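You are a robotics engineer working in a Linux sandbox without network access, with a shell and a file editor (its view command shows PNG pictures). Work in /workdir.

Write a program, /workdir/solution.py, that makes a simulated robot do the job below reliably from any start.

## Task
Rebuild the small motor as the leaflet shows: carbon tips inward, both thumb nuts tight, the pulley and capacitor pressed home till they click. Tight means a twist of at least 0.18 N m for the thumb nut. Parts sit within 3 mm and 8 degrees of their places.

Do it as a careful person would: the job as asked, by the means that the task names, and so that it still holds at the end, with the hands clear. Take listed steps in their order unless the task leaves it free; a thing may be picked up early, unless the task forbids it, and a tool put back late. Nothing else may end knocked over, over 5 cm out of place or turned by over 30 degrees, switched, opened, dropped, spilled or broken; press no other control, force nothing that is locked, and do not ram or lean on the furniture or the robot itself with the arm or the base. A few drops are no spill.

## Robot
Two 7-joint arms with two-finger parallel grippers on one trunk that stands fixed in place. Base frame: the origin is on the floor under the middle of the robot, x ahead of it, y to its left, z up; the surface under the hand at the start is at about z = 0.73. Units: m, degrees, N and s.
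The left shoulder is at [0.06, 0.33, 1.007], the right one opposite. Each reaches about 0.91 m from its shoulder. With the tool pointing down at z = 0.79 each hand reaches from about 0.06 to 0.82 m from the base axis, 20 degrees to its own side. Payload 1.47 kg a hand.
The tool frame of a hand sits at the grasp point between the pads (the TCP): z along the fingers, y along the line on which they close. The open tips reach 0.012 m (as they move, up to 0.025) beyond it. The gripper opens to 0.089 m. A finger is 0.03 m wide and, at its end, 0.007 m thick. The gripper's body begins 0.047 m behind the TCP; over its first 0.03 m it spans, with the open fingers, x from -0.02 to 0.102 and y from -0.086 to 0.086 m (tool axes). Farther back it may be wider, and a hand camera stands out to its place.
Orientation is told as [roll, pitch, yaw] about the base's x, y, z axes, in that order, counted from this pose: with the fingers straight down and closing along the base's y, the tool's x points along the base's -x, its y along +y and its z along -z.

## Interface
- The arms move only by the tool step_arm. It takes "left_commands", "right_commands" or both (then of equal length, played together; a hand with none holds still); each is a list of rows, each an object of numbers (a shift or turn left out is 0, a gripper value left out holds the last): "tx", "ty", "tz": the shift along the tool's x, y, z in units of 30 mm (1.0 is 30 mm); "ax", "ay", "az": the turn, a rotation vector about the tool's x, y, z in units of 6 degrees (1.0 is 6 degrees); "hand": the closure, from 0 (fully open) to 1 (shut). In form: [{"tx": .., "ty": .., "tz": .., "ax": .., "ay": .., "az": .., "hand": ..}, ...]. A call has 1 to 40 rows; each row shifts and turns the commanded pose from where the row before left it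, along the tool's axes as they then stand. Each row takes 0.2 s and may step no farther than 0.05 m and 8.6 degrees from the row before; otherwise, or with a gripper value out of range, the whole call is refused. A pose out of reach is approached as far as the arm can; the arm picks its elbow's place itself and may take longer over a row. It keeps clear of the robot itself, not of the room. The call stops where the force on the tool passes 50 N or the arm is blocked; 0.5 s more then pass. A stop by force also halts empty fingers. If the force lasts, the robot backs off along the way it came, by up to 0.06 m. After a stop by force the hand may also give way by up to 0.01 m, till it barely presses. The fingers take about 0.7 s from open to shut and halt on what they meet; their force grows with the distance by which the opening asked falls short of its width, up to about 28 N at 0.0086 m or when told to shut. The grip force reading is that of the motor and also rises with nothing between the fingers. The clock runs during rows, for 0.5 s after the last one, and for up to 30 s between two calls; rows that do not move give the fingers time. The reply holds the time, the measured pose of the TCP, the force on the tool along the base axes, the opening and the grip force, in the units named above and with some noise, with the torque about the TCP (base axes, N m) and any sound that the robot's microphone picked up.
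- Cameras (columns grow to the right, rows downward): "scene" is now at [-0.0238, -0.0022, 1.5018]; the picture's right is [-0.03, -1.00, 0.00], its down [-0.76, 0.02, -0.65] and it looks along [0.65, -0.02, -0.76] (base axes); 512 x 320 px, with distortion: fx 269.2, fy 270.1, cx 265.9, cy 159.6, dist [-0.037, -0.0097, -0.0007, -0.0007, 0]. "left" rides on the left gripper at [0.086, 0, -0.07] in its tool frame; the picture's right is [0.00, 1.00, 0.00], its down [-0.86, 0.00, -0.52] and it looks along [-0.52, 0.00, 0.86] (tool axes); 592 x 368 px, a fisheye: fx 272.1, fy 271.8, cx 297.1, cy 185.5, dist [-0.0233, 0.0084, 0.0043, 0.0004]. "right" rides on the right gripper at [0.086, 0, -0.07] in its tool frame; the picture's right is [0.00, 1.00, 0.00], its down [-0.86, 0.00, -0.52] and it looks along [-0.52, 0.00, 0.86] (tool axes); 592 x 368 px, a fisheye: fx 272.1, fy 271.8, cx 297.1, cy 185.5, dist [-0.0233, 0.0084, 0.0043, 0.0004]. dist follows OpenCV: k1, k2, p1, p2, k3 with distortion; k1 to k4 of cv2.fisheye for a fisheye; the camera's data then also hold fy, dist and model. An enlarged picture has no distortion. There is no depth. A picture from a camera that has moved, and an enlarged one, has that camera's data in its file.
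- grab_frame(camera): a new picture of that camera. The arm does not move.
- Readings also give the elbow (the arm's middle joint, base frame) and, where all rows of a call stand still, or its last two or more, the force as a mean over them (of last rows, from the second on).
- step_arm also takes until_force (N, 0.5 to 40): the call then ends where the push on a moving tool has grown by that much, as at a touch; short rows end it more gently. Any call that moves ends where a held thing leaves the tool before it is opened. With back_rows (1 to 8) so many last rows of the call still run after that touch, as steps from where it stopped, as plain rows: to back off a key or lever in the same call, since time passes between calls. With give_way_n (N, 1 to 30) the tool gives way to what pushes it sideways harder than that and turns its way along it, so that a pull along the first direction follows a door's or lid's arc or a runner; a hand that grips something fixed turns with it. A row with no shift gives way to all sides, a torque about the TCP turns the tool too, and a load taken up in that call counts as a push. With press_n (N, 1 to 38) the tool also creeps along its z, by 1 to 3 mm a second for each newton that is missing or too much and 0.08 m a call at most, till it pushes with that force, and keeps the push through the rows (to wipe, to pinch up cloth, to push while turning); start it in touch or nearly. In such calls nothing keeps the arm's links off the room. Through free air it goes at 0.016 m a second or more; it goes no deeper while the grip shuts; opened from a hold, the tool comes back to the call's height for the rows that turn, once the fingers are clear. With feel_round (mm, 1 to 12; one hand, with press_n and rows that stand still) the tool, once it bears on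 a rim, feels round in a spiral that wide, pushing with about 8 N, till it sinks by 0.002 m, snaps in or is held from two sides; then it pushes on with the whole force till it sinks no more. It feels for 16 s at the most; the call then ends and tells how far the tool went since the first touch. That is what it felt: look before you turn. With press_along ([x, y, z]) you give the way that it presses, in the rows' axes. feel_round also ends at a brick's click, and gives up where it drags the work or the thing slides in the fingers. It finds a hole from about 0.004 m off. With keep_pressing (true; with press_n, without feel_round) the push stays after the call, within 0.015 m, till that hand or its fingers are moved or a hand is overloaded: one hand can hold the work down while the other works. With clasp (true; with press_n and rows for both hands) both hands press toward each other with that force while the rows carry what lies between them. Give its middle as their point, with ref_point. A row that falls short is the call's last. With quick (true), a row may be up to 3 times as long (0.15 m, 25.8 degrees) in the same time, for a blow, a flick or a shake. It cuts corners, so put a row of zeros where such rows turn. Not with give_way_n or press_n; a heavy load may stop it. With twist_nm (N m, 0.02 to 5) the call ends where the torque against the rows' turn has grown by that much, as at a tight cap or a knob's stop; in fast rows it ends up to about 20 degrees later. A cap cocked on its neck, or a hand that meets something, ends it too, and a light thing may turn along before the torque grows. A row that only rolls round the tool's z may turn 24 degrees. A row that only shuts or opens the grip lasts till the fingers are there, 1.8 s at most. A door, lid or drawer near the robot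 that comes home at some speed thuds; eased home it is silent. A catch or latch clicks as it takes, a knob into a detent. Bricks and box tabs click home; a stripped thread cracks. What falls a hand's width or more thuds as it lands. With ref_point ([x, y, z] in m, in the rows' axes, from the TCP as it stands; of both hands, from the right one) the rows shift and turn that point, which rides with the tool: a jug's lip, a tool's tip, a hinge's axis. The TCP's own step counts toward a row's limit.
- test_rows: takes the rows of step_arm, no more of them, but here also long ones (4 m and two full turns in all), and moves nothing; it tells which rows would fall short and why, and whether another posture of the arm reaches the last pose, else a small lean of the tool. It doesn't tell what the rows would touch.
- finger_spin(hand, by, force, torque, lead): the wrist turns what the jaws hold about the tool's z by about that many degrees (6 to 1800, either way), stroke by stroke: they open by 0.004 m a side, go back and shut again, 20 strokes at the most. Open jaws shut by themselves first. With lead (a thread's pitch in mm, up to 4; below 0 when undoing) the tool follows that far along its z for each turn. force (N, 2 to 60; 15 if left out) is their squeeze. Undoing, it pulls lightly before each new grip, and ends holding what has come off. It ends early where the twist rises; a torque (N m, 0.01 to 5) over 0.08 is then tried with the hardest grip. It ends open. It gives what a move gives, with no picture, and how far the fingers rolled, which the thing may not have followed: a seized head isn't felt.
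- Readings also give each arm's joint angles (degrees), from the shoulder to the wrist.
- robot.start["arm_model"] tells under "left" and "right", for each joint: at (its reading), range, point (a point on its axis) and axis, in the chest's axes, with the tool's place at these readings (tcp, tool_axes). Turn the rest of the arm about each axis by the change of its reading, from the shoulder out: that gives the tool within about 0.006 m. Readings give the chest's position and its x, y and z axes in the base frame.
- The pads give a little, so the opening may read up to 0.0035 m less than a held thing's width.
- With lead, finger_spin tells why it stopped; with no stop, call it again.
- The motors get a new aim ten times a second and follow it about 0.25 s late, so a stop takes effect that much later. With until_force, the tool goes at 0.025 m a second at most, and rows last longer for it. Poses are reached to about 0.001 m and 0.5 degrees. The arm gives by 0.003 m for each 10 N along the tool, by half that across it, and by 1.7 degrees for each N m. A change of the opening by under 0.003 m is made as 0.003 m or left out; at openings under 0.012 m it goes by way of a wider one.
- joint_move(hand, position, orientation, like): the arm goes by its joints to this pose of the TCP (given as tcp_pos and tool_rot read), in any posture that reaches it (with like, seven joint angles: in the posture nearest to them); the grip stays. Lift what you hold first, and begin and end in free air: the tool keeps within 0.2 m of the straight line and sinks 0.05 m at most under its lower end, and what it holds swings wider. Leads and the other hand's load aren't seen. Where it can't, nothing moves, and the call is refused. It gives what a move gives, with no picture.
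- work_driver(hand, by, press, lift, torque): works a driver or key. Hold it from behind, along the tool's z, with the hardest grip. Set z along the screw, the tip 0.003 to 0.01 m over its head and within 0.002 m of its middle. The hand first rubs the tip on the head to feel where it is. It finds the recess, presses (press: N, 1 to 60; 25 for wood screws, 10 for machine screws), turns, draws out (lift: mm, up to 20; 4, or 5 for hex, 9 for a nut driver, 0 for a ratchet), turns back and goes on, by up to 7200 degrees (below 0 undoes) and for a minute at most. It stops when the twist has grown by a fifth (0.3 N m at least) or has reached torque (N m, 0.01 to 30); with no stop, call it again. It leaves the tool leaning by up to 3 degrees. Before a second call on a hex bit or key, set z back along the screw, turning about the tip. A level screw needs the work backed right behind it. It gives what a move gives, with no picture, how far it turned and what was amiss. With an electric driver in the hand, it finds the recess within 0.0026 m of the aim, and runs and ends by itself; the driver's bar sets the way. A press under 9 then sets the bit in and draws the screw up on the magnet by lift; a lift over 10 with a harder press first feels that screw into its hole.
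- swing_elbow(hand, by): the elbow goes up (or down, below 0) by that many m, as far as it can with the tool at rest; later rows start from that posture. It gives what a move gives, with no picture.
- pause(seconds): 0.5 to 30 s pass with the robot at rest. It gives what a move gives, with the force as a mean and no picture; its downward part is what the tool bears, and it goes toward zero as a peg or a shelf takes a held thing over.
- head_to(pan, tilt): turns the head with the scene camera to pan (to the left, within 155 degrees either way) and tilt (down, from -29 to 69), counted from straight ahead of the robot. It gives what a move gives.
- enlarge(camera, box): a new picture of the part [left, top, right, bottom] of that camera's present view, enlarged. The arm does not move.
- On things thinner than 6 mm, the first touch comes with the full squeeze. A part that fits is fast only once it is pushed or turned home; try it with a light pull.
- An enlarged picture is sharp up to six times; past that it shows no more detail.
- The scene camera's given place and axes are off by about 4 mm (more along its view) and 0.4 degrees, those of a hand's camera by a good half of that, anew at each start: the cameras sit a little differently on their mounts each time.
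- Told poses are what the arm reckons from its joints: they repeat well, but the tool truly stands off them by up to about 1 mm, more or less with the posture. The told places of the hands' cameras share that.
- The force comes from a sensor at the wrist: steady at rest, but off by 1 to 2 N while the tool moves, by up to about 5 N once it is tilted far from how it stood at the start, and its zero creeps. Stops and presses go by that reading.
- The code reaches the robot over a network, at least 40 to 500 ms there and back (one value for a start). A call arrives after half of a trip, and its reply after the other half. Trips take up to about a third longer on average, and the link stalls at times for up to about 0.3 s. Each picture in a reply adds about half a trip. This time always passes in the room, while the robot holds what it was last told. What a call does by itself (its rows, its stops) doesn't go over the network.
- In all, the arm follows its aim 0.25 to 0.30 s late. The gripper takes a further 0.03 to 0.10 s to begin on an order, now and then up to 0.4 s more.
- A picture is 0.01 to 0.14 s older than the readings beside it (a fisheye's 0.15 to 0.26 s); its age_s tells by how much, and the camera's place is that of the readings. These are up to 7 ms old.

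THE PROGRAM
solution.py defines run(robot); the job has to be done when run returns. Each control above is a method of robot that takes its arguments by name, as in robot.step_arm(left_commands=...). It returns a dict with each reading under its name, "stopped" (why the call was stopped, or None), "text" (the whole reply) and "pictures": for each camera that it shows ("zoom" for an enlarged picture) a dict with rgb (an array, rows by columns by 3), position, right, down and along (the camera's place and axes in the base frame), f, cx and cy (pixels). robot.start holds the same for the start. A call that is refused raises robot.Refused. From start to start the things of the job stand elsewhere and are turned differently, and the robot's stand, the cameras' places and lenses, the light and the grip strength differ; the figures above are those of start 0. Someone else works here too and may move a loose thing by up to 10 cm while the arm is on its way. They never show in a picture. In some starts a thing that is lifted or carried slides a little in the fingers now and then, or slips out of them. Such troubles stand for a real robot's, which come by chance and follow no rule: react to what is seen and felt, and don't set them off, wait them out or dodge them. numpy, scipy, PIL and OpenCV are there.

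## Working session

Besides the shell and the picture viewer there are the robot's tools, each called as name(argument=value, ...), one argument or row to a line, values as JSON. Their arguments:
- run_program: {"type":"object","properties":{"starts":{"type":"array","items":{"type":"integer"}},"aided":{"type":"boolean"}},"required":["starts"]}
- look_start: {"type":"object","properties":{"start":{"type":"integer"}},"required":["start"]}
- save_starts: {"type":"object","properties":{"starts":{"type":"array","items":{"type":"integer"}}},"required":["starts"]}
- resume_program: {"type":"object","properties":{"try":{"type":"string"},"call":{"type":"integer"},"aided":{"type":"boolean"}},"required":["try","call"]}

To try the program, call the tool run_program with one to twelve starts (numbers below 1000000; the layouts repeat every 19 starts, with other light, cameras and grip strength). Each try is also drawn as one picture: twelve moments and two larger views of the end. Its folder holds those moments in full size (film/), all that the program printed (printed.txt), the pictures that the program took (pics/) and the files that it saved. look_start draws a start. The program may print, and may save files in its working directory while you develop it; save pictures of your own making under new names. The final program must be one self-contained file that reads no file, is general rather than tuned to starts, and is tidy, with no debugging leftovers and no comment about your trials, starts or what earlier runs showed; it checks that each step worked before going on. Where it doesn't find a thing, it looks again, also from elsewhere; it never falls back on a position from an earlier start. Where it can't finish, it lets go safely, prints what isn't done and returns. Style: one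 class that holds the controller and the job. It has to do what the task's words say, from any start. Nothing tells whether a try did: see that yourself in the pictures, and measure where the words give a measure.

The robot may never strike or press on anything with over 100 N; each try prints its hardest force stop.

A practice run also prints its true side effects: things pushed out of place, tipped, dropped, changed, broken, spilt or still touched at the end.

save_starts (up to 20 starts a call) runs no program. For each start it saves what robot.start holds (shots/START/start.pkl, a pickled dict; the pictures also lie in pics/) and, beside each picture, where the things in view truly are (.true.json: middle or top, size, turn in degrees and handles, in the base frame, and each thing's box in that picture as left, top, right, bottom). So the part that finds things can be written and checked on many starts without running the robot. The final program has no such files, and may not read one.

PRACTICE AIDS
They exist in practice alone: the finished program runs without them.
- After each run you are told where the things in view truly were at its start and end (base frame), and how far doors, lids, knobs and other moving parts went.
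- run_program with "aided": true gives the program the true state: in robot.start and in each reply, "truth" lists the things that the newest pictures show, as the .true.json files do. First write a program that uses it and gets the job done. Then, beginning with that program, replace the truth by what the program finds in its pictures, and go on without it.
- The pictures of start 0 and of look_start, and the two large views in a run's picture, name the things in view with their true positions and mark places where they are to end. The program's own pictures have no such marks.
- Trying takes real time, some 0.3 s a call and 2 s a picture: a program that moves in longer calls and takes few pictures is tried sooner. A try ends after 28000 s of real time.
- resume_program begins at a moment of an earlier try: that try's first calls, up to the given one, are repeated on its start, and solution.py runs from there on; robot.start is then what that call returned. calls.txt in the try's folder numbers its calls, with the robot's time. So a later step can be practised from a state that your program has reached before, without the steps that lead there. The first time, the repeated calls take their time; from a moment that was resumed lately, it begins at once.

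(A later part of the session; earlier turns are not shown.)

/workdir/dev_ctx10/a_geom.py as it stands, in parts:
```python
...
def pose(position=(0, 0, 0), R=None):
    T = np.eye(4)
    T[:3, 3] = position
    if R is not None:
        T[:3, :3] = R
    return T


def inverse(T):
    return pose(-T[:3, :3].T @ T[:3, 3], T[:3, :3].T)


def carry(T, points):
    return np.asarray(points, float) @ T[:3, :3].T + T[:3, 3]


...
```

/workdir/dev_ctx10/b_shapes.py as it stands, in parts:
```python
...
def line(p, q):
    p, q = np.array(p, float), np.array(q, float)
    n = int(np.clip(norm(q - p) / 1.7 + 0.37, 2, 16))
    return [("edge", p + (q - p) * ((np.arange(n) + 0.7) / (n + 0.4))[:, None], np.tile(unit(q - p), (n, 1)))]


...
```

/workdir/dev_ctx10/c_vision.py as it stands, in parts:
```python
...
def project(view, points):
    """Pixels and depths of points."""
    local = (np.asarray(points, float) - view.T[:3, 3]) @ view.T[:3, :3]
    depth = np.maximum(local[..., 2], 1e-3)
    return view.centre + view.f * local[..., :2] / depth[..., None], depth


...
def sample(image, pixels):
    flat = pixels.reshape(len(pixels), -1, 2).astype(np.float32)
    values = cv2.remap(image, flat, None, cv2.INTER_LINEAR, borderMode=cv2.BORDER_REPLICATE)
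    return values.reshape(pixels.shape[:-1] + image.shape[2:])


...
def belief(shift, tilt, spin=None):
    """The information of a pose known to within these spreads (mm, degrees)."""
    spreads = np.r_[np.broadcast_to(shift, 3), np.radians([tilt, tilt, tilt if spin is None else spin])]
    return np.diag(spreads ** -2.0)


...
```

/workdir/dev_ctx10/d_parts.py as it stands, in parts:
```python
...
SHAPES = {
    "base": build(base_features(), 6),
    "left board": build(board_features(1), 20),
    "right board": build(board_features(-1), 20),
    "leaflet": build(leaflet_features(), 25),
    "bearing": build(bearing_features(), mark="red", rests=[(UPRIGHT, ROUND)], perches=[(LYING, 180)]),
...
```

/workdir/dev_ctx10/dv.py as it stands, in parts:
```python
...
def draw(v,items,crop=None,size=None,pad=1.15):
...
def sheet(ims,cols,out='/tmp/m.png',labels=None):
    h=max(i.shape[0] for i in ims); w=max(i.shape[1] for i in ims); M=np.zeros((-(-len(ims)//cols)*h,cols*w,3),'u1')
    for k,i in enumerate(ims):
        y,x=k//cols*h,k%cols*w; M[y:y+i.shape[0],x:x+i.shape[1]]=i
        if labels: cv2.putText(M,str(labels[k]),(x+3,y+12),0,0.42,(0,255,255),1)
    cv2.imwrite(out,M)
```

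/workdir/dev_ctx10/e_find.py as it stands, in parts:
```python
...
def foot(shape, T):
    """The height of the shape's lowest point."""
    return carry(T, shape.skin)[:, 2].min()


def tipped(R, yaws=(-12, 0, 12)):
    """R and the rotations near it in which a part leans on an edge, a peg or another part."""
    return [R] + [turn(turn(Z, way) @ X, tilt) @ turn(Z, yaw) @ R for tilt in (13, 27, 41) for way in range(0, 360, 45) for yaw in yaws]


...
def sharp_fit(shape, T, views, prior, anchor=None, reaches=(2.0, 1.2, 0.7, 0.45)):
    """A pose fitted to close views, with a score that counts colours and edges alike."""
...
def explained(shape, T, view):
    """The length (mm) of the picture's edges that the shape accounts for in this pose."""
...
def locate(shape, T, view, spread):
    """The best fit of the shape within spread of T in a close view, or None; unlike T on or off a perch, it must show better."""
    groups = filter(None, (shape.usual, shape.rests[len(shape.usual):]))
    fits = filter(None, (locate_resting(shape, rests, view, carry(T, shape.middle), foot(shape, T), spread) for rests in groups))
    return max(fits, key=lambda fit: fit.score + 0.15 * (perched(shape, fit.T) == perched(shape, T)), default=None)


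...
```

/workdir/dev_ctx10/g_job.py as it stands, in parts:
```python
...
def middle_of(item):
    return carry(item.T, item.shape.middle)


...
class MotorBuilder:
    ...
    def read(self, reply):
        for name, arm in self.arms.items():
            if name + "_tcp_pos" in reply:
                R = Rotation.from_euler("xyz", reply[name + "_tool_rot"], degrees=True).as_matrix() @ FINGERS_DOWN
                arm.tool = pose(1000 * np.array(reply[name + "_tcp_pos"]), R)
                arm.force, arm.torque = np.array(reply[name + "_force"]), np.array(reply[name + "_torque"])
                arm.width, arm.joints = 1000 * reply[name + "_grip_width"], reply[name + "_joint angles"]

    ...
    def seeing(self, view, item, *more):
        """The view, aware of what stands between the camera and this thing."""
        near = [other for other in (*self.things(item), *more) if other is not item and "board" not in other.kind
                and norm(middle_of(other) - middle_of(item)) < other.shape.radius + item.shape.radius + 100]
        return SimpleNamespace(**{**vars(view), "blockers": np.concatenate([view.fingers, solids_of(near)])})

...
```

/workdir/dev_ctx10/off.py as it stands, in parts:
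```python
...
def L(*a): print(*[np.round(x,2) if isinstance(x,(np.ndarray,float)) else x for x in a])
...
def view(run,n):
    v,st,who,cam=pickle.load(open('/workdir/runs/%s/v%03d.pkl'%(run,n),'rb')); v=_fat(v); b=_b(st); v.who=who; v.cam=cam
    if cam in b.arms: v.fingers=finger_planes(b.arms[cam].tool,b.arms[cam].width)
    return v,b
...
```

```bash
cd /workdir; sed -n 125,140p dev/d_parts.py; cat > /tmp/a.py <<'E'
exec(open('/workdir/dev/off.py').read())
run='034_start90'
V={}
for n in (452,454,464,470):
    v,b=view(run,n); V[n]=v
    p=[p for p in b.loose if p.kind=='pulley'][0]
    L(n,v.T[:3,3],v.T[:3,2],v.f,v.centre,v.rgb.shape,middle_of(p),p.T[:3,2])
sh=SHAPES['pulley']; L(sh.middle,sh.radius)
res=[]
for R in tipped(np.eye(3),(0,)):
    for dz in (740,745):
        T=pose(np.array([647,-404,dz])-R@sh.middle,R)
        f=sharp_fit(sh,T,list(V.values()),belief(6,12),reaches=(5,3,2,1.2,0.7,0.45))
        res.append(f)
res.sort(key=lambda f:-f.score)
for f in res[:4]: L(f.score,f.supports,carry(f.T,sh.middle),f.T[:3,2],foot(sh,f.T))
T=res[0].T
ims=[]
for n,v in V.items():
    f=sharp_fit(sh,T,[v],belief(6,12)); L(n,f.score,f.support,carry(f.T,sh.middle),f.T[:3,2], explained(sh,f.T,v))
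    ims.append(draw(v,[(sh,T)]))
sheet(ims,2)
L(b.fixtures['right board'].T)
E
python /tmp/a.py
```

```text
def capacitor_features():
    f = solid(circle_points(12.47), 0.5, 18.95, "blue") + solid(circle_points(12.47), 18.95, 31.15, "paper")
    f += solid(circle_points(12.47), 31.15, 41, "blue", "grey") + flanks(12.47, 1, 40.6)
    return f + sum((rim(r, z) for r, z in ((11.75, 0), (12.47, 1), (12.47, 18.95), (12.47, 31.15), (12.47, 40.6), (10.5, 42))), [])


def pulley_features():
    return cylinder(9, 0.2, 5.8, "black") + cylinder(14.87, 5.8, 19.7, "black", bevel=0.05) + rim(6, 0)


# How a part can lie at rest, and after how many degrees about the upright it looks the same again.
# Perches are rests on a narrow side: a fall may end so, and a part is turned over by way of one.
UPRIGHT, OVERTURNED, LYING, SIDEWAYS = np.eye(3), turn(X, 180), turn(Y, 90), turn(X, 90)
ROUND = 0

SHAPES = {
452 [ 459.33 -304.49 1030.66] [-0.   -0.01 -1.  ] 861.9 [954.8 291.2] (592, 592, 3) [ 646.39 -404.3   739.65] [ 0. -0.  1.]
454 [ 692.42 -454.2   877.92] [-0.26  0.34 -0.9 ] 1361.9 [250.4 188.3] (592, 592, 3) [ 643.56 -401.58  747.25] [-0.58  0.22  0.79]
464 [ 459.83 -307.58 1033.38] [ 0.  0. -1.] 868.1 [946.1 293.8] (592, 592, 3) [ 646.74 -404.39  739.41] [0. 0. 1.]
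470 [ 629.27 -398.94  911.6 ] [ 0.35 -0.12 -0.93] 1330.8 [ 296.2 -135.2] (592, 592, 3) [ 643.83 -402.17  747.18] [-0.57  0.21  0.79]
[0.   0.   9.95] 17.74
    fit <module> pulley sup0.73 sc1.02 [ 646.1 -404.2  729.7] z[-0.009  0.033  0.999] yaw-2.4 d [-0.9 -0.2 -0.3] [-1.9 -0.6 -2.4]
    fit <module> pulley sup0.73 sc1.02 [ 646.1 -404.2  729.7] z[-0.012  0.031  0.999] yaw-1.5 d [-0.9 -0.2 -5.3] [-1.8 -0.7 -1.5]
    fit <module> pulley sup0.74 sc1.03 [ 646.  -403.8  729.7] z[-0.001 -0.     1.   ] yaw1.6 d [-1.  -2.1 -0.6] [-13.   -0.2   1.6]
    fit <module> pulley sup0.74 sc1.03 [ 646.  -403.8  729.7] z[ 0. -0.  1.] yaw1.9 d [-1.  -2.1 -5.6] [-13.   -0.2   1.8]
    fit <module> pulley sup0.73 sc1.02 [ 646.  -403.8  729.7] z[ 0.001 -0.001  1.   ] yaw1.7 d [ 0.5 -1.4 -0.6] [-9.  -9.3  1.7]
    fit <module> pulley sup0.74 sc1.03 [ 646.  -403.8  729.6] z[0. 0. 1.] yaw3.8 d [ 0.6 -1.4 -5.7] [-8.9 -9.5  3.8]
    fit <module> pulley sup0.76 sc1.04 [ 645.9 -403.8  729.7] z[ 0.003 -0.     1.   ] yaw-0.2 d [ 1.2  0.2 -0.6] [ -0.  -12.8  -0.2]
    fit <module> pulley sup0.72 sc1.02 [ 646.1 -404.2  729.7] z[-0.013  0.032  0.999] yaw-1.3 d [ 1.3 -0.2 -5.6] [ -1.9 -13.7  -1.1]
    fit <module> pulley sup0.74 sc1.03 [ 645.9 -403.8  729.7] z[ 0.003 -0.     1.   ] yaw-0.8 d [ 0.5  1.8 -0.6] [ 9.1 -9.1 -0.9]
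    fit <module> pulley sup0.72 sc1.02 [ 646.1 -404.2  729.7] z[-0.012  0.032  0.999] yaw-1.5 d [ 0.6  1.4 -5.6] [  7.3 -10.   -1.3]
    fit <module> pulley sup0.73 sc1.02 [ 646.  -404.2  729.7] z[-0.012  0.032  0.999] yaw-2.3 d [-1.   2.1 -0.6] [11.2 -1.  -2.2]
    fit <module> pulley sup0.74 sc1.03 [ 646.1 -404.2  729.7] z[-0.013  0.031  0.999] yaw-2.1 d [-0.9  2.1 -5.6] [11.2 -1.  -2. ]
    fit <module> pulley sup0.74 sc1.03 [ 646.  -404.2  729.7] z[-0.011  0.032  0.999] yaw-2.6 d [-2.5  1.4 -0.6] [ 7.6  8.3 -2.7]
    fit <module> pulley sup0.73 sc1.02 [ 646.1 -404.2  729.7] z[-0.013  0.031  0.999] yaw-1.8 d [-2.5  1.4 -5.6] [ 7.5  8.3 -1.9]
    fit <module> pulley sup0.73 sc1.02 [ 646.1 -404.2  729.7] z[-0.012  0.032  0.999] yaw-1.5 d [-3.2 -0.2 -0.6] [-1.7 12.3 -1.8]
    fit <module> pulley sup0.73 sc1.03 [ 645.9 -403.8  729.7] z[ 0.003 -0.001  1.   ] yaw-1.5 d [-3.3  0.2 -5.6] [ 0.2 13.2 -1.5]
    fit <module> pulley sup0.74 sc1.03 [ 646.  -403.8  729.7] z[ 0.001 -0.     1.   ] yaw1.6 d [-2.6 -1.4 -0.6] [-9.3  9.1  1.6]
    fit <module> pulley sup0.74 sc1.03 [ 646.1 -404.2  729.7] z[-0.011  0.031  0.999] yaw-1.7 d [-2.5 -1.8 -5.6] [-10.8   8.7  -1.9]
    fit <module> pulley sup0.75 sc1.03 [ 646.  -403.8  729.7] z[-0. -0.  1.] yaw1.5 d [-1.  -4.3 -1.5] [-27.   -0.4   1.5]
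    fit <module> pulley sup0.50 sc0.73 [ 645.3 -399.2  732.8] z[ 0.131 -0.361  0.923] yaw5.0 d [-1.7  0.3 -3.4] [-5.5  5.9  5.2]
    fit <module> pulley sup0.73 sc1.02 [ 646.  -403.8  729.7] z[ 0.001 -0.001  1.   ] yaw1.8 d [ 2.2 -3.  -1.5] [-18.7 -19.3   1.8]
    fit <module> pulley sup0.46 sc0.66 [ 643.4 -399.1  736.7] z[ 0.313 -0.438  0.843] yaw5.0 d [-0.4  1.7  0.5] [ 7.4 -0.2 -0.8]
    fit <module> pulley sup0.73 sc1.02 [ 645.9 -403.8  729.7] z[ 0.003 -0.     1.   ] yaw-2.6 d [ 3.4  0.2 -1.5] [ -0.6 -26.8  -2.5]
    fit <module> pulley sup0.41 sc0.60 [ 640.6 -405.5  736.2] z[0.532 0.166 0.83 ] yaw-1.7 d [-1.9 -1.5  0. ] [-9.   5.5  3.5]
    fit <module> pulley sup0.77 sc1.05 [ 646.  -404.2  729.7] z[-0.004  0.033  0.999] yaw-3.6 d [ 2.2  3.  -1.4] [ 16.6 -20.   -3.2]
    fit <module> pulley sup0.61 sc0.92 [ 645.3 -405.2  729.8] z[0.061 0.137 0.989] yaw-1.7 d [ 1.5  1.9 -6.3] [ 10.9 -15.9  -0.7]
    fit <module> pulley sup0.75 sc1.04 [ 646.  -403.8  729.7] z[0.002 0.001 1.   ] yaw-0.5 d [-1.   4.7 -1.5] [26.9 -0.  -0.5]
    fit <module> pulley sup0.73 sc1.02 [ 646.  -404.2  729.7] z[-0.011  0.032  0.999] yaw-3.0 d [-1.   4.3 -6.4] [25.2 -1.3 -2.8]
    fit <module> pulley sup0.72 sc1.02 [ 646.1 -404.2  729.7] z[-0.012  0.033  0.999] yaw-1.4 d [-4.1  3.  -1.4] [17.5 18.2 -1.5]
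    fit <module> pulley sup0.74 sc1.02 [ 646.1 -404.1  729.7] z[-0.012  0.031  0.999] yaw2.4 d [-4.1  3.1 -6.4] [16.9 18.8  2.2]
    fit <module> pulley sup0.74 sc1.03 [ 646.  -404.2  729.7] z[-0.008  0.032  0.999] yaw-3.5 d [-5.5 -0.2 -1.4] [-1.  26.5 -3.8]
    fit <module> pulley sup0.74 sc1.03 [ 645.9 -403.8  729.7] z[0.001 0.    1.   ] yaw-3.2 d [-5.6  0.2 -6.5] [ 0.7 27.1 -3.1]
    fit <module> pulley sup0.73 sc1.02 [ 646.  -403.8  729.7] z[-0.    -0.001  1.   ] yaw1.8 d [-4.2 -3.  -1.5] [-19.4  18.8   1.7]
    fit <module> pulley sup0.73 sc1.02 [ 645.9 -403.8  729.7] z[ 0.002 -0.002  1.   ] yaw-2.0 d [-4.3 -3.  -6.5] [-18.7  19.6  -1.9]
    fit <module> pulley sup0.74 sc1.03 [ 646.  -403.8  729.7] z[0.002 0.    1.   ] yaw-3.2 d [-1.  -6.4 -2.8] [-41.    1.2  -3.1]
    fit <module> pulley sup0.47 sc0.68 [ 643.6 -398.8  736.4] z[ 0.285 -0.466  0.838] yaw7.8 d [-3.4 -1.3 -1.1] [-11.9  13.8   9.1]
    fit <module> pulley sup0.49 sc0.69 [ 643.4 -399.   736.6] z[ 0.308 -0.44   0.843] yaw3.5 d [1.  0.4 4.1] [-3.  -9.6 -2.8]
    fit <module> pulley sup0.46 sc0.66 [ 643.3 -399.1  736.7] z[ 0.314 -0.439  0.842] yaw4.5 d [ 1.   0.3 -0.8] [-2.7 -9.6 -1.9]
    fit <module> pulley sup0.41 sc0.63 [ 639.2 -405.6  733.6] z[0.651 0.173 0.74 ] yaw-0.1 d [-1.2 -1.6  1.1] [-7.5  0.3  6.5]
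    fit <module> pulley sup0.38 sc0.58 [ 639.9 -405.1  736.2] z[0.573 0.127 0.81 ] yaw2.2 d [-0.6 -1.1 -1.3] [-4.7 -5.6  5.9]
    fit <module> pulley sup0.75 sc1.03 [ 646.  -404.2  729.7] z[-0.008  0.033  0.999] yaw-3.0 d [ 3.7  4.5 -2.8] [ 26.4 -30.2  -2.3]
    fit <module> pulley sup0.41 sc0.69 [ 643.9 -407.6  731.1] z[0.22  0.385 0.896] yaw-0.7 d [ 1.5  1.  -6.4] [  7.1 -14.7   4.1]
    fit <module> pulley sup0.73 sc1.02 [ 646.1 -404.2  729.8] z[-0.018  0.043  0.999] yaw5.5 d [-0.9  6.3 -2.7] [38.5  1.1  5.5]
    fit <module> pulley sup0.47 sc0.69 [ 648.  -411.5  735.1] z[-0.129  0.692  0.711] yaw5.7 d [ 1.  -1.  -2.4] [-3.3 -5.   5.5]
    fit <module> pulley sup0.54 sc0.77 [ 651.6 -407.9  735.6] z[-0.504  0.374  0.779] yaw8.5 d [-0.   0.7  3.1] [ 4.8 -1.3  3.1]
    fit <module> pulley sup0.54 sc0.78 [ 650.8 -406.9  737.1] z[-0.52   0.332  0.787] yaw9.1 d [-0.8  1.8 -0.4] [ 6.8 -1.7  4.7]
    fit <module> pulley sup0.53 sc0.80 [ 655.  -406.2  731.8] z[-0.56   0.207  0.802] yaw8.1 d [ 1.4 -2.2 -0.7] [-13.6   6.8  -1.9]
    fit <module> pulley sup0.56 sc0.79 [ 651.6 -405.5  736.9] z[-0.56   0.259  0.787] yaw-2.7 d [-1.9 -1.5 -0.5] [-10.4   5.3 -11. ]
    fit <module> pulley sup0.53 sc0.79 [ 653.1 -401.4  730.3] z[-0.416 -0.133  0.9  ] yaw-9.3 d [ 1.5 -2.  -2.2] [-17.3   6.9 -10. ]
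    fit <module> pulley sup0.47 sc0.75 [ 653.9 -398.7  734.1] z[-0.616 -0.411  0.672] yaw-11.6 d [ 2.3  0.7 -3.4] [ -1.6 -10.   -3.5]
1.05 [np.float32(0.66334885), np.float32(0.93908775), np.float32(0.7296362), np.float32(0.7609546)] [ 645.97 -403.85  739.65] [-0.    0.03  1.  ] 729.6
1.04 [np.float32(0.52618945), np.float32(0.92981386), np.float32(0.7846292), np.float32(0.79256135)] [ 645.97 -403.82  739.62] [ 0. -0.  1.] 729.84
1.04 [np.float32(0.5217258), np.float32(0.9070231), np.float32(0.76202595), np.float32(0.81600827)] [ 645.98 -403.82  739.61] [0. 0. 1.] 729.84
1.03 [np.float32(0.67014694), np.float32(0.93091184), np.float32(0.70479053), np.float32(0.7120151)] [ 645.97 -403.83  739.64] [-0.01  0.03  1.  ] 729.6
    fit <module> pulley sup0.82 sc1.12 [ 646.8 -403.8  728.4] z[-0.012  0.003  1.   ] yaw-3.6 d [ 0.8  0.4 -1.3] [ 1.7 -0.5  0.1]
452 1.12 0.82 [ 646.72 -403.79  738.33] [-0.01  0.    1.  ] 208.28
    fit <module> pulley sup0.94 sc1.07 [ 645.9 -403.8  729.3] z[-0.021  0.018  1.   ] yaw-5.3 d [-0.1  0.4 -0.4] [ 0.9 -1.  -1.6]
454 1.07 0.94 [ 645.73 -403.63  739.25] [-0.02  0.02  1.  ] 169.9
    fit <module> pulley sup0.77 sc1.08 [ 646.7 -404.2  728.8] z[-0.011  0.005  1.   ] yaw-3.6 d [ 0.7 -0.  -0.9] [ 1.6 -0.4  0.1]
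464 1.08 0.77 [ 646.64 -404.17  738.72] [-0.01  0.    1.  ] 211.95
    fit <module> pulley sup0.95 sc1.17 [ 646.6 -405.   729.1] z[-0.004  0.075  0.997] yaw-3.6 d [ 0.6 -0.8 -0.6] [-2.4 -0.  -0. ]
470 1.17 0.95 [ 646.58 -404.23  738.99] [-0.    0.08  1.  ] 131.23
[[   0.01    1.     -0.    642.62]
 [  -1.      0.01    0.   -257.57]
 [   0.      0.      1.    739.22]
 [   0.      0.      0.      1.  ]]
```

```bash
cd /workdir; cat > /tmp/a.py <<'E'
exec(open('/workdir/dev/off.py').read())
run='034_start90'
sh=SHAPES['pulley']
_br=best_reading
def best_reading(shape,fits,view):
    ls=np.array([explained(shape,f.T,view) for f in fits])
    for f,l in zip(fits,ls): print('   cand %.2f sup %.2f len %.0f tot %.2f'%(f.score,f.support,l,f.score+0.8*l/ls.max()),np.round(carry(f.T,shape.middle),1),np.round(f.T[:3,2],2),round(foot(shape,f.T),1))
    print()
    return _br(shape,fits,view)
ims=[]
for n in (452,464,536,545):
    v,b=view(run,n)
    p=[p for p in b.loose if p.kind=='pulley'][0]
    f=locate(sh,p.T,b.seeing(v,p),16)
    print(n,'->',f.score,f.T[:3,2])
    ims.append(draw(v,[(sh,f.T)]))
sheet(ims,2)
E
python /tmp/a.py | grep -v "fit "
```

```text
   cand 1.08 sup 0.74 len 145 tot 1.84 [ 640.2 -399.8  752.4] [-0.58  0.22  0.79] 739.2
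   cand 1.05 sup 0.70 len 141 tot 1.79 [ 640.  -400.9  752. ] [-0.53  0.32  0.79] 738.8
   cand 1.09 sup 0.76 len 153 tot 1.89 [ 640.3 -399.9  752.3] [-0.58  0.22  0.79] 739.1
   cand 1.07 sup 0.73 len 143 tot 1.82 [ 640.  -401.   751.9] [-0.53  0.32  0.79] 738.7

   cand 1.08 sup 0.74 len 145 tot 1.64 [ 640.2 -399.8  752.4] [-0.58  0.22  0.79] 739.2
   cand 1.05 sup 0.70 len 141 tot 1.60 [ 640.  -400.9  752. ] [-0.53  0.32  0.79] 738.8
   cand 1.09 sup 0.76 len 153 tot 1.68 [ 640.3 -399.9  752.3] [-0.58  0.22  0.79] 739.1
   cand 1.07 sup 0.73 len 143 tot 1.62 [ 640.  -401.   751.9] [-0.53  0.32  0.79] 738.7
   cand 0.77 sup 0.52 len 145 tot 1.33 [ 643.3 -402.   747. ] [-0.02  0.01  1.  ] 737.0
   cand 0.46 sup 0.18 len 104 tot 0.86 [ 641.9 -402.1  756.5] [-0.61  0.46 -0.64] 738.9
   cand 0.78 sup 0.44 len 208 tot 1.58 [ 633.8 -396.3  761.3] [ 0.56 -0.21 -0.8 ] 744.6
   cand 0.45 sup 0.25 len 87 tot 0.79 [ 641.7 -401.7  754.2] [ 0.64 -0.52  0.56] 739.6
   cand 1.09 sup 0.75 len 147 tot 1.65 [ 640.3 -399.9  752.3] [-0.58  0.22  0.78] 739.1
   cand 0.43 sup 0.23 len 97 tot 0.81 [ 642.8 -402.3  752.3] [ 0.61 -0.56  0.56] 737.7
   cand 0.76 sup 0.42 len 202 tot 1.54 [ 633.8 -396.3  761.3] [ 0.56 -0.21 -0.8 ] 744.6
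   cand 0.46 sup 0.18 len 105 tot 0.86 [ 641.7 -402.   756.8] [-0.61  0.47 -0.64] 739.2

452 -> 1.0938185458456684 [-0.58008719  0.21538708  0.78556175]
   cand 1.07 sup 0.73 len 150 tot 1.87 [ 639.9 -400.1  753.3] [-0.57  0.21  0.79] 740.1
   cand 1.07 sup 0.72 len 151 tot 1.87 [ 639.8 -400.1  753.4] [-0.57  0.21  0.79] 740.2
   cand 1.07 sup 0.72 len 152 tot 1.87 [ 639.8 -400.1  753.4] [-0.57  0.21  0.79] 740.2
   cand 1.08 sup 0.73 len 152 tot 1.88 [ 640.  -400.2  753.2] [-0.57  0.21  0.79] 740.0

   cand 1.07 sup 0.73 len 150 tot 1.61 [ 639.9 -400.1  753.3] [-0.57  0.21  0.79] 740.1
   cand 1.07 sup 0.72 len 151 tot 1.61 [ 639.8 -400.1  753.4] [-0.57  0.21  0.79] 740.2
   cand 1.07 sup 0.72 len 152 tot 1.62 [ 639.8 -400.1  753.4] [-0.57  0.21  0.79] 740.2
   cand 1.08 sup 0.73 len 152 tot 1.62 [ 640.  -400.2  753.2] [-0.57  0.21  0.79] 740.0
   cand 0.73 sup 0.48 len 140 tot 1.23 [ 643.1 -402.4  747.6] [-0.01  0.02  1.  ] 737.6
   cand 0.40 sup 0.19 len 108 tot 0.79 [ 639.5 -402.2  759.3] [-0.61  0.56 -0.56] 741.6
   cand 0.78 sup 0.46 len 223 tot 1.58 [ 636.7 -399.   757.7] [ 0.57 -0.21 -0.79] 740.9
   cand 0.41 sup 0.22 len 100 tot 0.77 [ 640.7 -402.   755.6] [ 0.64 -0.52  0.56] 741.0
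   cand 1.02 sup 0.64 len 140 tot 1.52 [ 637.3 -398.7  757.1] [-0.56  0.27  0.78] 743.9
   cand 0.41 sup 0.22 len 96 tot 0.75 [ 640.8 -402.   755.6] [ 0.64 -0.53  0.56] 741.0
   cand 0.77 sup 0.44 len 223 tot 1.57 [ 636.9 -399.1  757.4] [ 0.58 -0.21 -0.79] 740.7
   cand 0.40 sup 0.19 len 108 tot 0.79 [ 639.5 -402.2  759.4] [-0.62  0.56 -0.56] 741.6

464 -> 1.0770515010133197 [-0.57481569  0.20785041  0.79144496]
   cand 0.83 sup 0.46 len 152 tot 1.55 [512.9  -0.5 739.9] [ 0.38 -0.57  0.73] 726.7
   cand 0.90 sup 0.56 len 169 tot 1.70 [510.4   4.  732.7] [ 0.44 -0.61  0.66] 719.1
   cand 0.90 sup 0.57 len 163 tot 1.68 [510.4   4.  732.7] [ 0.43 -0.61  0.67] 719.0
   cand 0.86 sup 0.52 len 140 tot 1.52 [514.7  -0.8 737.9] [ 0.17 -0.48  0.86] 725.0

   cand 0.83 sup 0.46 len 152 tot 1.27 [512.9  -0.5 739.9] [ 0.38 -0.57  0.73] 726.7
   cand 0.90 sup 0.56 len 169 tot 1.38 [510.4   4.  732.7] [ 0.44 -0.61  0.66] 719.1
   cand 0.90 sup 0.57 len 163 tot 1.38 [510.4   4.  732.7] [ 0.43 -0.61  0.67] 719.0
   cand 0.86 sup 0.52 len 140 tot 1.26 [514.7  -0.8 737.9] [ 0.17 -0.48  0.86] 725.0
   cand 0.71 sup 0.40 len 156 tot 1.16 [513.   -0.3 740.5] [ 0.61 -0.79  0.06] 725.8
   cand 0.39 sup 0.18 len 185 tot 0.93 [508.9   3.9 736.2] [ 0.69 -0.28 -0.67] 718.8
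   cand 0.67 sup 0.42 len 274 tot 1.46 [511.9   1.8 735.9] [-0.38  0.58 -0.72] 718.7
   cand 0.35 sup 0.17 len 132 tot 0.74 [509.6   6.8 731.4] [-0.67  0.25  0.7 ] 718.0
   cand 0.86 sup 0.53 len 157 tot 1.32 [509.6   5.2 731.5] [ 0.38 -0.59  0.71] 718.3
   cand 0.35 sup 0.17 len 132 tot 0.73 [509.6   6.8 731.4] [-0.67  0.25  0.7 ] 718.0
   cand 0.66 sup 0.41 len 276 tot 1.46 [510.7   3.9 733. ] [-0.39  0.58 -0.71] 715.8
   cand 0.52 sup 0.31 len 136 tot 0.91 [508.2   3.1 737.3] [ 0.81 -0.27 -0.52] 719.8

    locate sc0.66 sup0.41
536 -> 0.6609330176950403 [-0.39093512  0.58230945 -0.71280112]
   cand 0.78 sup 0.42 len 141 tot 1.48 [518.2  -5.5 733.6] [-0.41  0.13  0.9 ] 720.9
   cand 0.75 sup 0.38 len 104 tot 1.26 [513.   -4.7 740.7] [-0.55  0.07  0.83] 727.7
   cand 0.79 sup 0.49 len 162 tot 1.59 [518.2  -5.7 731.8] [-0.12  0.21  0.97] 720.2
   cand 0.73 sup 0.41 len 143 tot 1.44 [517.   -7.5 738.5] [-0.64  0.59  0.48] 723.7

   cand 0.78 sup 0.42 len 141 tot 1.12 [518.2  -5.5 733.6] [-0.41  0.13  0.9 ] 720.9
   cand 0.75 sup 0.38 len 104 tot 0.99 [513.   -4.7 740.7] [-0.55  0.07  0.83] 727.7
   cand 0.79 sup 0.49 len 162 tot 1.17 [518.2  -5.7 731.8] [-0.12  0.21  0.97] 720.2
   cand 0.73 sup 0.41 len 143 tot 1.07 [517.   -7.5 738.5] [-0.64  0.59  0.48] 723.7
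   cand 0.58 sup 0.28 len 152 tot 0.94 [520.4  -5.9 728.4] [-0.02  0.02  1.  ] 718.4
   cand 0.45 sup 0.21 len 235 tot 1.01 [517.1  -4.5 734.2] [ 0.99 -0.07  0.11] 719.0
   cand 0.63 sup 0.36 len 340 tot 1.43 [517.5  -4.2 738.8] [ 0.17 -0.16 -0.97] 725.9
   cand 0.59 sup 0.32 len 155 tot 0.96 [526.2  -4.4 731.2] [-0.98 -0.1  -0.18] 714.8
   cand 0.78 sup 0.49 len 163 tot 1.16 [518.   -5.7 731.9] [-0.11  0.21  0.97] 720.3
   cand 0.59 sup 0.32 len 155 tot 0.95 [526.2  -4.4 731.2] [-0.98 -0.1  -0.18] 714.8
   cand 0.60 sup 0.33 len 324 tot 1.36 [517.9  -4.1 738.6] [ 0.07 -0.2  -0.98] 726.0
   cand 0.48 sup 0.26 len 256 tot 1.08 [517.3  -4.2 732.8] [ 0.99 -0.01  0.13] 717.5

    locate sc0.63 sup0.36
545 -> 0.632199764730759 [ 0.17086401 -0.15747071 -0.97262966]
```

View /tmp/m.png

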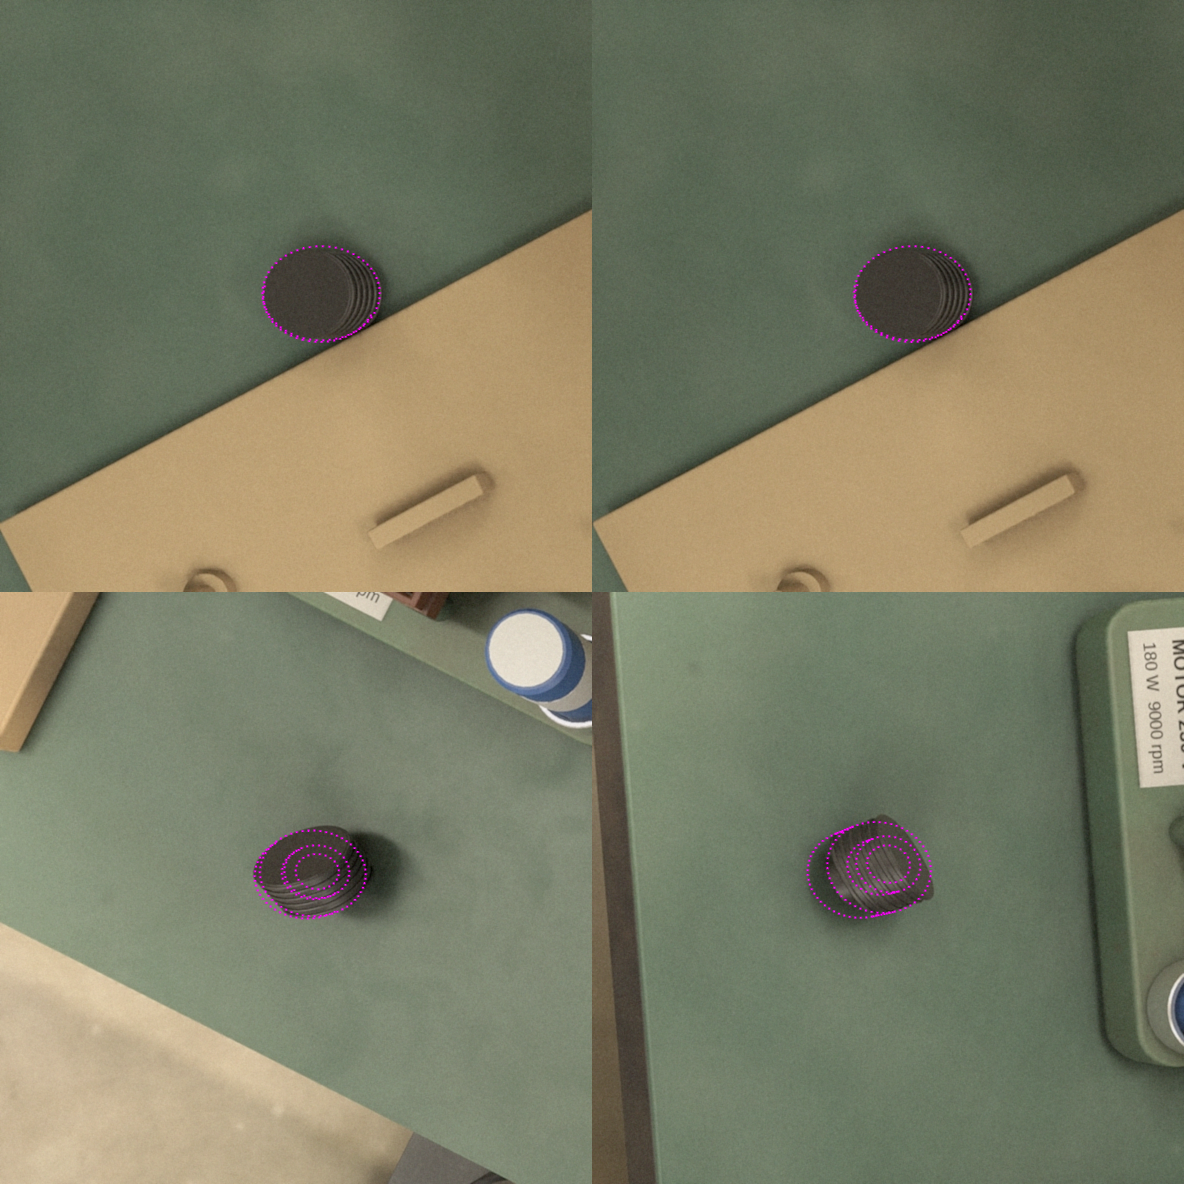

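```bash
cd /workdir; cat dev/b_shapes.py; sed -n 136,160p dev/d_parts.py; cat dev/dv.py
```

```text
# ---------------------------------------------------------------- shapes
# A shape is a list of features: convex solids, edges that show in pictures, and painted surface points.

# Each paint's mean and spread of log(red / green), log(blue / green) and log brightness, counted from the table's.
COLOURS = {
    "green": ((0.00, 0.00, -0.20), (0.06, 0.06, 0.50)), "wood": ((0.35, -0.16, 0.25), (0.05, 0.055, 0.45)),
    "paper": ((0.22, 0.00, 0.70), (0.07, 0.10, 0.35)),
    "black": ((0.22, 0.02, -0.95), (0.11, 0.11, 0.35)), "grey": ((0.21, 0.06, 0.25), (0.05, 0.06, 0.35)),
    "steel": ((0.22, 0.03, 0.25), (0.07, 0.08, 0.50)), "brass": ((0.47, -0.78, -0.05), (0.12, 0.26, 0.55)),
    "copper": ((0.85, -0.47, -0.20), (0.17, 0.20, 0.55)), "red": ((0.80, 0.00, 0.00), (0.17, 0.08, 0.45)),
    "brown": ((0.58, -0.12, -0.15), (0.07, 0.08, 0.45)), "blue": ((-0.20, 0.65, 0.00), (0.22, 0.24, 0.60)),
    "cream": ((0.235, -0.07, 0.35), (0.035, 0.05, 0.35)), "iron": ((0.26, -0.03, -0.25), (0.07, 0.08, 0.35)),
}
PAINTS = list(COLOURS)


def circle_points(r, at=(0, 0), n=16, start=0.0, end=360.0):
    a = np.radians(start + (end - start) * (np.arange(n) + 0.5) / n)
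    return np.c_[np.cos(a), np.sin(a)] * r + at


def rectangle(x0, x1, y0, y1):
    return np.array([[x0, y0], [x1, y0], [x1, y1], [x0, y1]], float)


def quartered(corners):
    """The outline of which these corners are the first quadrant."""
    q = np.array(corners, float)
    return np.vstack([q, q[::-1] * [-1, 1], -q, q[::-1] * [1, -1]])


def at_height(points, z):
    return np.c_[points, np.full(len(points), float(z))]


def line(p, q):
    p, q = np.array(p, float), np.array(q, float)
    n = int(np.clip(norm(q - p) / 1.7 + 0.37, 2, 16))
    return [("edge", p + (q - p) * ((np.arange(n) + 0.7) / (n + 0.4))[:, None], np.tile(unit(q - p), (n, 1)))]


def rim(r, z, at=(0, 0), start=0.0, end=360.0):
    n = int(np.clip(r * 3.7, 14, 56) * (end - start) / 360 + 1.37)
    ring = circle_points(1.0, n=n, start=start, end=end)
    return [("edge", at_height(ring * r + at, z), at_height(ring[:, ::-1] * [-1, 1], 0))]


def contour(polygon, z):
    return sum((line([*p, z], [*q, z]) for p, q in zip(polygon, np.roll(polygon, -1, 0))), [])


def uprights(corners, z0, z1):
    return sum((line([*p, z0], [*p, z1]) for p in corners), [])


def flanks(r, z0, z1, at=(0, 0)):
    """The two outlines of a cylinder, which depend on where it is seen from."""
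    return [("flank", np.array([*at, r, z0, z1], float))]


def solid(polygon, z0, z1, paint=None, lid=None):
    return [("solid", np.array(polygon, float), z0, z1, paint, lid or paint)]


def patch(points, z, paint, normal=1):
    return [("patch", at_height(points, z), np.tile(Z * normal, (len(points), 1)), paint)]


def block(polygon, z0, z1, paint):
    return solid(polygon, z0, z1, paint) + contour(polygon, z0) + contour(polygon, z1) + uprights(polygon, z0, z1)


def cylinder(r, z0, z1, paint, at=(0, 0), lid=None, bevel=0.0):
    body = solid(circle_points(r - bevel, at, 16 if r > 8 else 8), z0, z1, paint, lid)
    return body + rim(r - bevel, z0, at) + rim(r - bevel, z1, at) + flanks(r, z0, z1, at)


def prism_planes(polygon, z0, z1):
    """Outward normals and offsets of a convex prism, repeated up to 18 planes."""
    middle = polygon.mean(0)
    side = np.roll(polygon, -1, 0) - polygon
    normals = unit(side[:, ::-1] * [1, -1])
    normals *= np.sign(np.sum(normals * (polygon - middle), 1))[:, None]
    planes = np.vstack([np.c_[normals, np.zeros(len(side)), np.sum(normals * polygon, 1)], [0, 0, 1, z1], [0, 0, -1, -z0]])
    return planes[np.arange(18) % len(planes)]


def prism_skin(polygon, z0, z1, step):
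    """Points on a convex prism, their normals, and whether they lie on its upper face."""
    planes = prism_planes(polygon, z0, z1)
    points, normals = [], []
    heights = np.linspace(z0, z1, int((z1 - z0) / step + 0.99) + 1)
    for p, q, plane in zip(polygon, np.roll(polygon, -1, 0), planes):
        n = int(norm(q - p) / step + 0.99)
        for z in heights:
            points.append(at_height(p + (q - p) * (np.arange(n) / n)[:, None], z))
            normals.append(np.tile(plane[:3], (n, 1)))
    low, high = polygon.min(0), polygon.max(0)
    grid = np.array(list(itertools.product(*(np.arange(a + step / 2, b, step) for a, b in zip(low, high))))).reshape(-1, 2)
    grid = grid[(grid @ planes[:len(polygon), :2].T - planes[:len(polygon), 3]).max(1) < -0.5]
    for z, sign in ((z0, -1), (z1, 1)):
        points.append(at_height(grid, z))
        normals.append(np.tile(Z * sign, (len(grid), 1)))
    return np.vstack(points), np.vstack(normals)


def depth_in(planes, points):
    """How deep each point lies in each solid; below zero it is outside by at least that much."""
    return -(points @ planes[..., :3].reshape(-1, 3).T - planes[..., 3].ravel()).reshape(len(points), -1, 18).max(2)


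def planes_at(T, planes):
    normals = planes[..., :3] @ T[:3, :3].T
    return np.concatenate([normals, (planes[..., 3] + normals @ T[:3, 3])[..., None]], -1)


def hidden(points, eye, planes, slack=0.2):
    """Whether the line from each point to the eye passes through one of the solids."""
    if not len(planes) or not len(points):
        return np.zeros(len(points), bool)
    flat = planes.reshape(-1, 4).astype(np.float32)
    start = points.astype(np.float32) @ flat[:, :3].T - flat[:, 3] + slack
    rate = eye.astype(np.float32) @ flat[:, :3].T - flat[:, 3] + slack - start
    rate[np.abs(rate) < 1e-6] = 1e-6
    crossing = -start / rate
    shape = (len(points), len(planes), 18)
    enters = np.where(rate < 0, crossing, 0).reshape(shape).max(2)
    leaves = np.where(rate > 0, crossing, 1).reshape(shape).min(2)
    return (enters < leaves).any(1)


def build(features, step=3.0, mark=None, rests=(), perches=()):
    of = lambda kind: [f[1:] for f in features if f[0] == kind]
    planes = np.array([prism_planes(*s[:3]) for s in of("solid")])
    skin, painted = [], [(p, n, np.full(len(p), PAINTS.index(paint))) for p, n, paint in of("patch")]
    for polygon, z0, z1, paint, lid in of("solid"):
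        points, normals = prism_skin(polygon, z0, z1, step)
        outside = depth_in(planes, points + 0.3 * normals).max(1) < 0
        skin.append(points[outside])
        upper = normals[:, 2] > 0.5
        inner = (normals[:, 2] != 0) | ((points[:, 2] > z0) & (points[:, 2] < z1))
        for mask, colour in ((~upper, paint), (upper, lid)):
            if colour in PAINTS:
                keep = mask & outside & inner
                painted.append((points[keep], normals[keep], np.full(keep.sum(), PAINTS.index(colour))))
    skin = np.vstack(skin)
    middle = (skin.min(0) + skin.max(0)) / 2
    stack = lambda rows, k, width: np.concatenate([r[k] for r in rows]) if rows else np.zeros((0, width))
    return SimpleNamespace(
        planes=planes, corners=[np.vstack([at_height(s[0], s[1]), at_height(s[0], s[2])]) for s in of("solid")],
        skin=skin, middle=middle, radius=norm(skin - middle).max(),
        edges=stack(of("edge"), 0, 3), tangents=stack(of("edge"), 1, 3), flanks=[f[0] for f in of("flank")],
        spots=stack(painted, 0, 3), spot_normals=stack(painted, 1, 3), paints=stack(painted, 2, 0), mark=mark,
        usual=list(rests), rests=[*rests, *perches])


def outline(shape, eye):
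    """Edge points and their tangents, with the cylinders' flanks as they show from the eye (shape's frame)."""
    points, tangents = [shape.edges], [shape.tangents]
    for x, y, r, z0, z1 in shape.flanks:
        towards = eye[:2] - (x, y)
        spread = np.arccos(min(r / max(norm(towards), 1e-6), 1.0))
        for a in np.arctan2(towards[1], towards[0]) + np.array([-spread, spread]):
            foot = x + r * np.cos(a), y + r * np.sin(a)
            _, along, direction = line([*foot, z0], [*foot, z1])[0]
            points.append(along)
            tangents.append(direction)
    return np.vstack(points), np.vstack(tangents)
# Perches are rests on a narrow side: a fall may end so, and a part is turned over by way of one.
UPRIGHT, OVERTURNED, LYING, SIDEWAYS = np.eye(3), turn(X, 180), turn(Y, 90), turn(X, 90)
ROUND = 0

SHAPES = {
    "base": build(base_features(), 6),
    "left board": build(board_features(1), 20),
    "right board": build(board_features(-1), 20),
    "leaflet": build(leaflet_features(), 25),
    "bearing": build(bearing_features(), mark="red", rests=[(UPRIGHT, ROUND)], perches=[(LYING, 180)]),
    "plate": build(plate_features(), mark="brown", rests=[(UPRIGHT, 180), (OVERTURNED, 180)], perches=[(SIDEWAYS, 360)]),
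    "holder": build(holder_features(), 2, mark="brass",
                    rests=[(UPRIGHT, 360), (LYING, 360), (LYING.T, 360), (turn(X, 173), 360), (SIDEWAYS, 360)]),
    "sleeve": build(sleeve_features(), mark="black", rests=[(UPRIGHT, ROUND), (LYING, 180)]),
    "stator": build(stator_features(), 4, mark="copper", rests=[(UPRIGHT, 180), (SIDEWAYS, 180)], perches=[(LYING, 180)]),
    "rotor": build(rotor_features(), 4, mark="copper", rests=[(UPRIGHT, ROUND), (LYING, 360)]),
    "fan": build(fan_features(), mark="cream", rests=[(UPRIGHT, 30), (OVERTURNED, 30)], perches=[(LYING, 360)]),
    "bracket": build(bracket_features(), mark="grey", rests=[(UPRIGHT, 180), (OVERTURNED, 180)],
                     perches=[(LYING, 360), (SIDEWAYS, 360)]),
    "washer": build(washer_features(), 2, mark="steel", rests=[(UPRIGHT, ROUND)], perches=[(LYING, 180)]),
    "nut": build(nut_features(), mark="brass", rests=[(UPRIGHT, ROUND), (OVERTURNED, ROUND), (LYING, 360)]),
    "capacitor": build(capacitor_features(), mark="blue", rests=[(UPRIGHT, ROUND), (OVERTURNED, ROUND), (LYING, 360)]),
    "pulley": build(pulley_features(), mark="black", rests=[(UPRIGHT, ROUND), (OVERTURNED, ROUND), (LYING, 360)]),
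}
import pickle,sys,inspect,time,glob,os,json
def ld(*fs):
    g=globals()
    for f in fs: exec(compile(open('/workdir/dev/'+f+'.py').read(),f,'exec'),g)
def V(f,mount=None):
    p=pickle.load(open(f if f.endswith('.pkl') else '/workdir/runs/'+f+'.pkl','rb')); v=read_view(p) if mount is None else read_view(p,mount); v.pic=p; return v
def draw(v,items,crop=None,size=None,pad=1.15):
    im=(255*(v.rgb/255)**0.8).astype('u1')[:,:,::-1].copy()
    k=1.0;o=np.zeros(2)
    if crop is not None:
        sh,T=items[crop][:2]; c,d=project(v,carry(T,sh.middle)); r=sh.radius*pad*v.f/d
        size=size or 400; k=size/(2*r); o=c-r
        im=cv2.warpAffine(im,np.array([[k,0,-k*o[0]],[0,k,-k*o[1]]]),(size,size),flags=cv2.INTER_CUBIC)
    for it in items:
        sh,T=it[:2]
        p,t,s=seen_edges(sh,T,v); uv=(project(v,carry(T,p[s]))[0]-o)*k
        for a in uv: cv2.circle(im,(int(a[0]*16),int(a[1]*16)),int(16*(1 if crop is not None else 0.5)),it[2] if len(it)>2 else (255,0,255),-1,cv2.LINE_AA,4)
    return im
def sheet(ims,cols,out='/tmp/m.png',labels=None):
    h=max(i.shape[0] for i in ims); w=max(i.shape[1] for i in ims); M=np.zeros((-(-len(ims)//cols)*h,cols*w,3),'u1')
    for k,i in enumerate(ims):
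        y,x=k//cols*h,k%cols*w; M[y:y+i.shape[0],x:x+i.shape[1]]=i
        if labels: cv2.putText(M,str(labels[k]),(x+3,y+12),0,0.42,(0,255,255),1)
    cv2.imwrite(out,M)
```

```bash
cd /workdir; cat > /tmp/a.py <<'E'
exec(open('/workdir/dev/off.py').read())
run='034_start90'
sh=SHAPES['pulley']
T=pose((645.97,-403.83,729.7))
ims=[]
for n in (452,454,464):
    v,b=view(run,n)
    f=sharp_fit(sh,T,[v],belief(6,0.2)); 
    eye=carry(inverse(f.T),v.T[:3,3]); a0=np.arctan2(eye[1],eye[0])
    A=a0+np.radians(np.linspace(-75,75,400)); Zs=np.linspace(23,2,420)
    P=np.stack(np.broadcast_arrays(14.87*np.cos(A)[None],14.87*np.sin(A)[None],Zs[:,None]),-1)
    im=sample(v.rgb,project(v,carry(f.T,P))[0])
    prof=im[:,150:250].mean((1,2))
    print(n,[round(Zs[i],1) for i in range(5,415) if prof[i]==prof[i-5:i+6].min()],[round(Zs[i],1) for i in range(5,415) if prof[i]==prof[i-5:i+6].max()])
    im=np.clip(im*3,0,255).astype('u1')[:,:,::-1].copy()
    for z in range(4,22,2):
        y=int((23-z)*20); cv2.line(im,(0,y),(12,y),(0,255,255),1); cv2.putText(im,str(z),(14,y+4),0,0.4,(0,255,255))
    ims.append(im)
v,b=view(run,545); c=v.rgb[200:360,200:360]; ims.append(cv2.resize(np.clip(c*2.2,0,255).astype('u1')[:,:,::-1],(400,420),interpolation=cv2.INTER_CUBIC))
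cv2.imwrite('/tmp/m.png',np.hstack(ims))
E
python /tmp/a.py | grep -v "fit "
```

```text
452 [np.float64(21.2), np.float64(18.7), np.float64(16.1), np.float64(13.4), np.float64(10.7), np.float64(8.0), np.float64(5.7)] [np.float64(21.8), np.float64(20.4), np.float64(17.6), np.float64(14.8), np.float64(12.2), np.float64(9.4), np.float64(6.8)]
454 [np.float64(21.4), np.float64(17.5), np.float64(14.8), np.float64(12.1), np.float64(9.3), np.float64(6.6), np.float64(4.6), np.float64(3.3)] [np.float64(22.6), np.float64(20.3), np.float64(16.5), np.float64(13.8), np.float64(11.0), np.float64(8.3), np.float64(5.5), np.float64(3.6)]
464 [np.float64(21.1), np.float64(18.8), np.float64(16.0), np.float64(13.4), np.float64(10.8), np.float64(8.1), np.float64(5.6)] [np.float64(21.8), np.float64(20.3), np.float64(17.5), np.float64(14.9), np.float64(12.2), np.float64(9.4), np.float64(6.8)]
```

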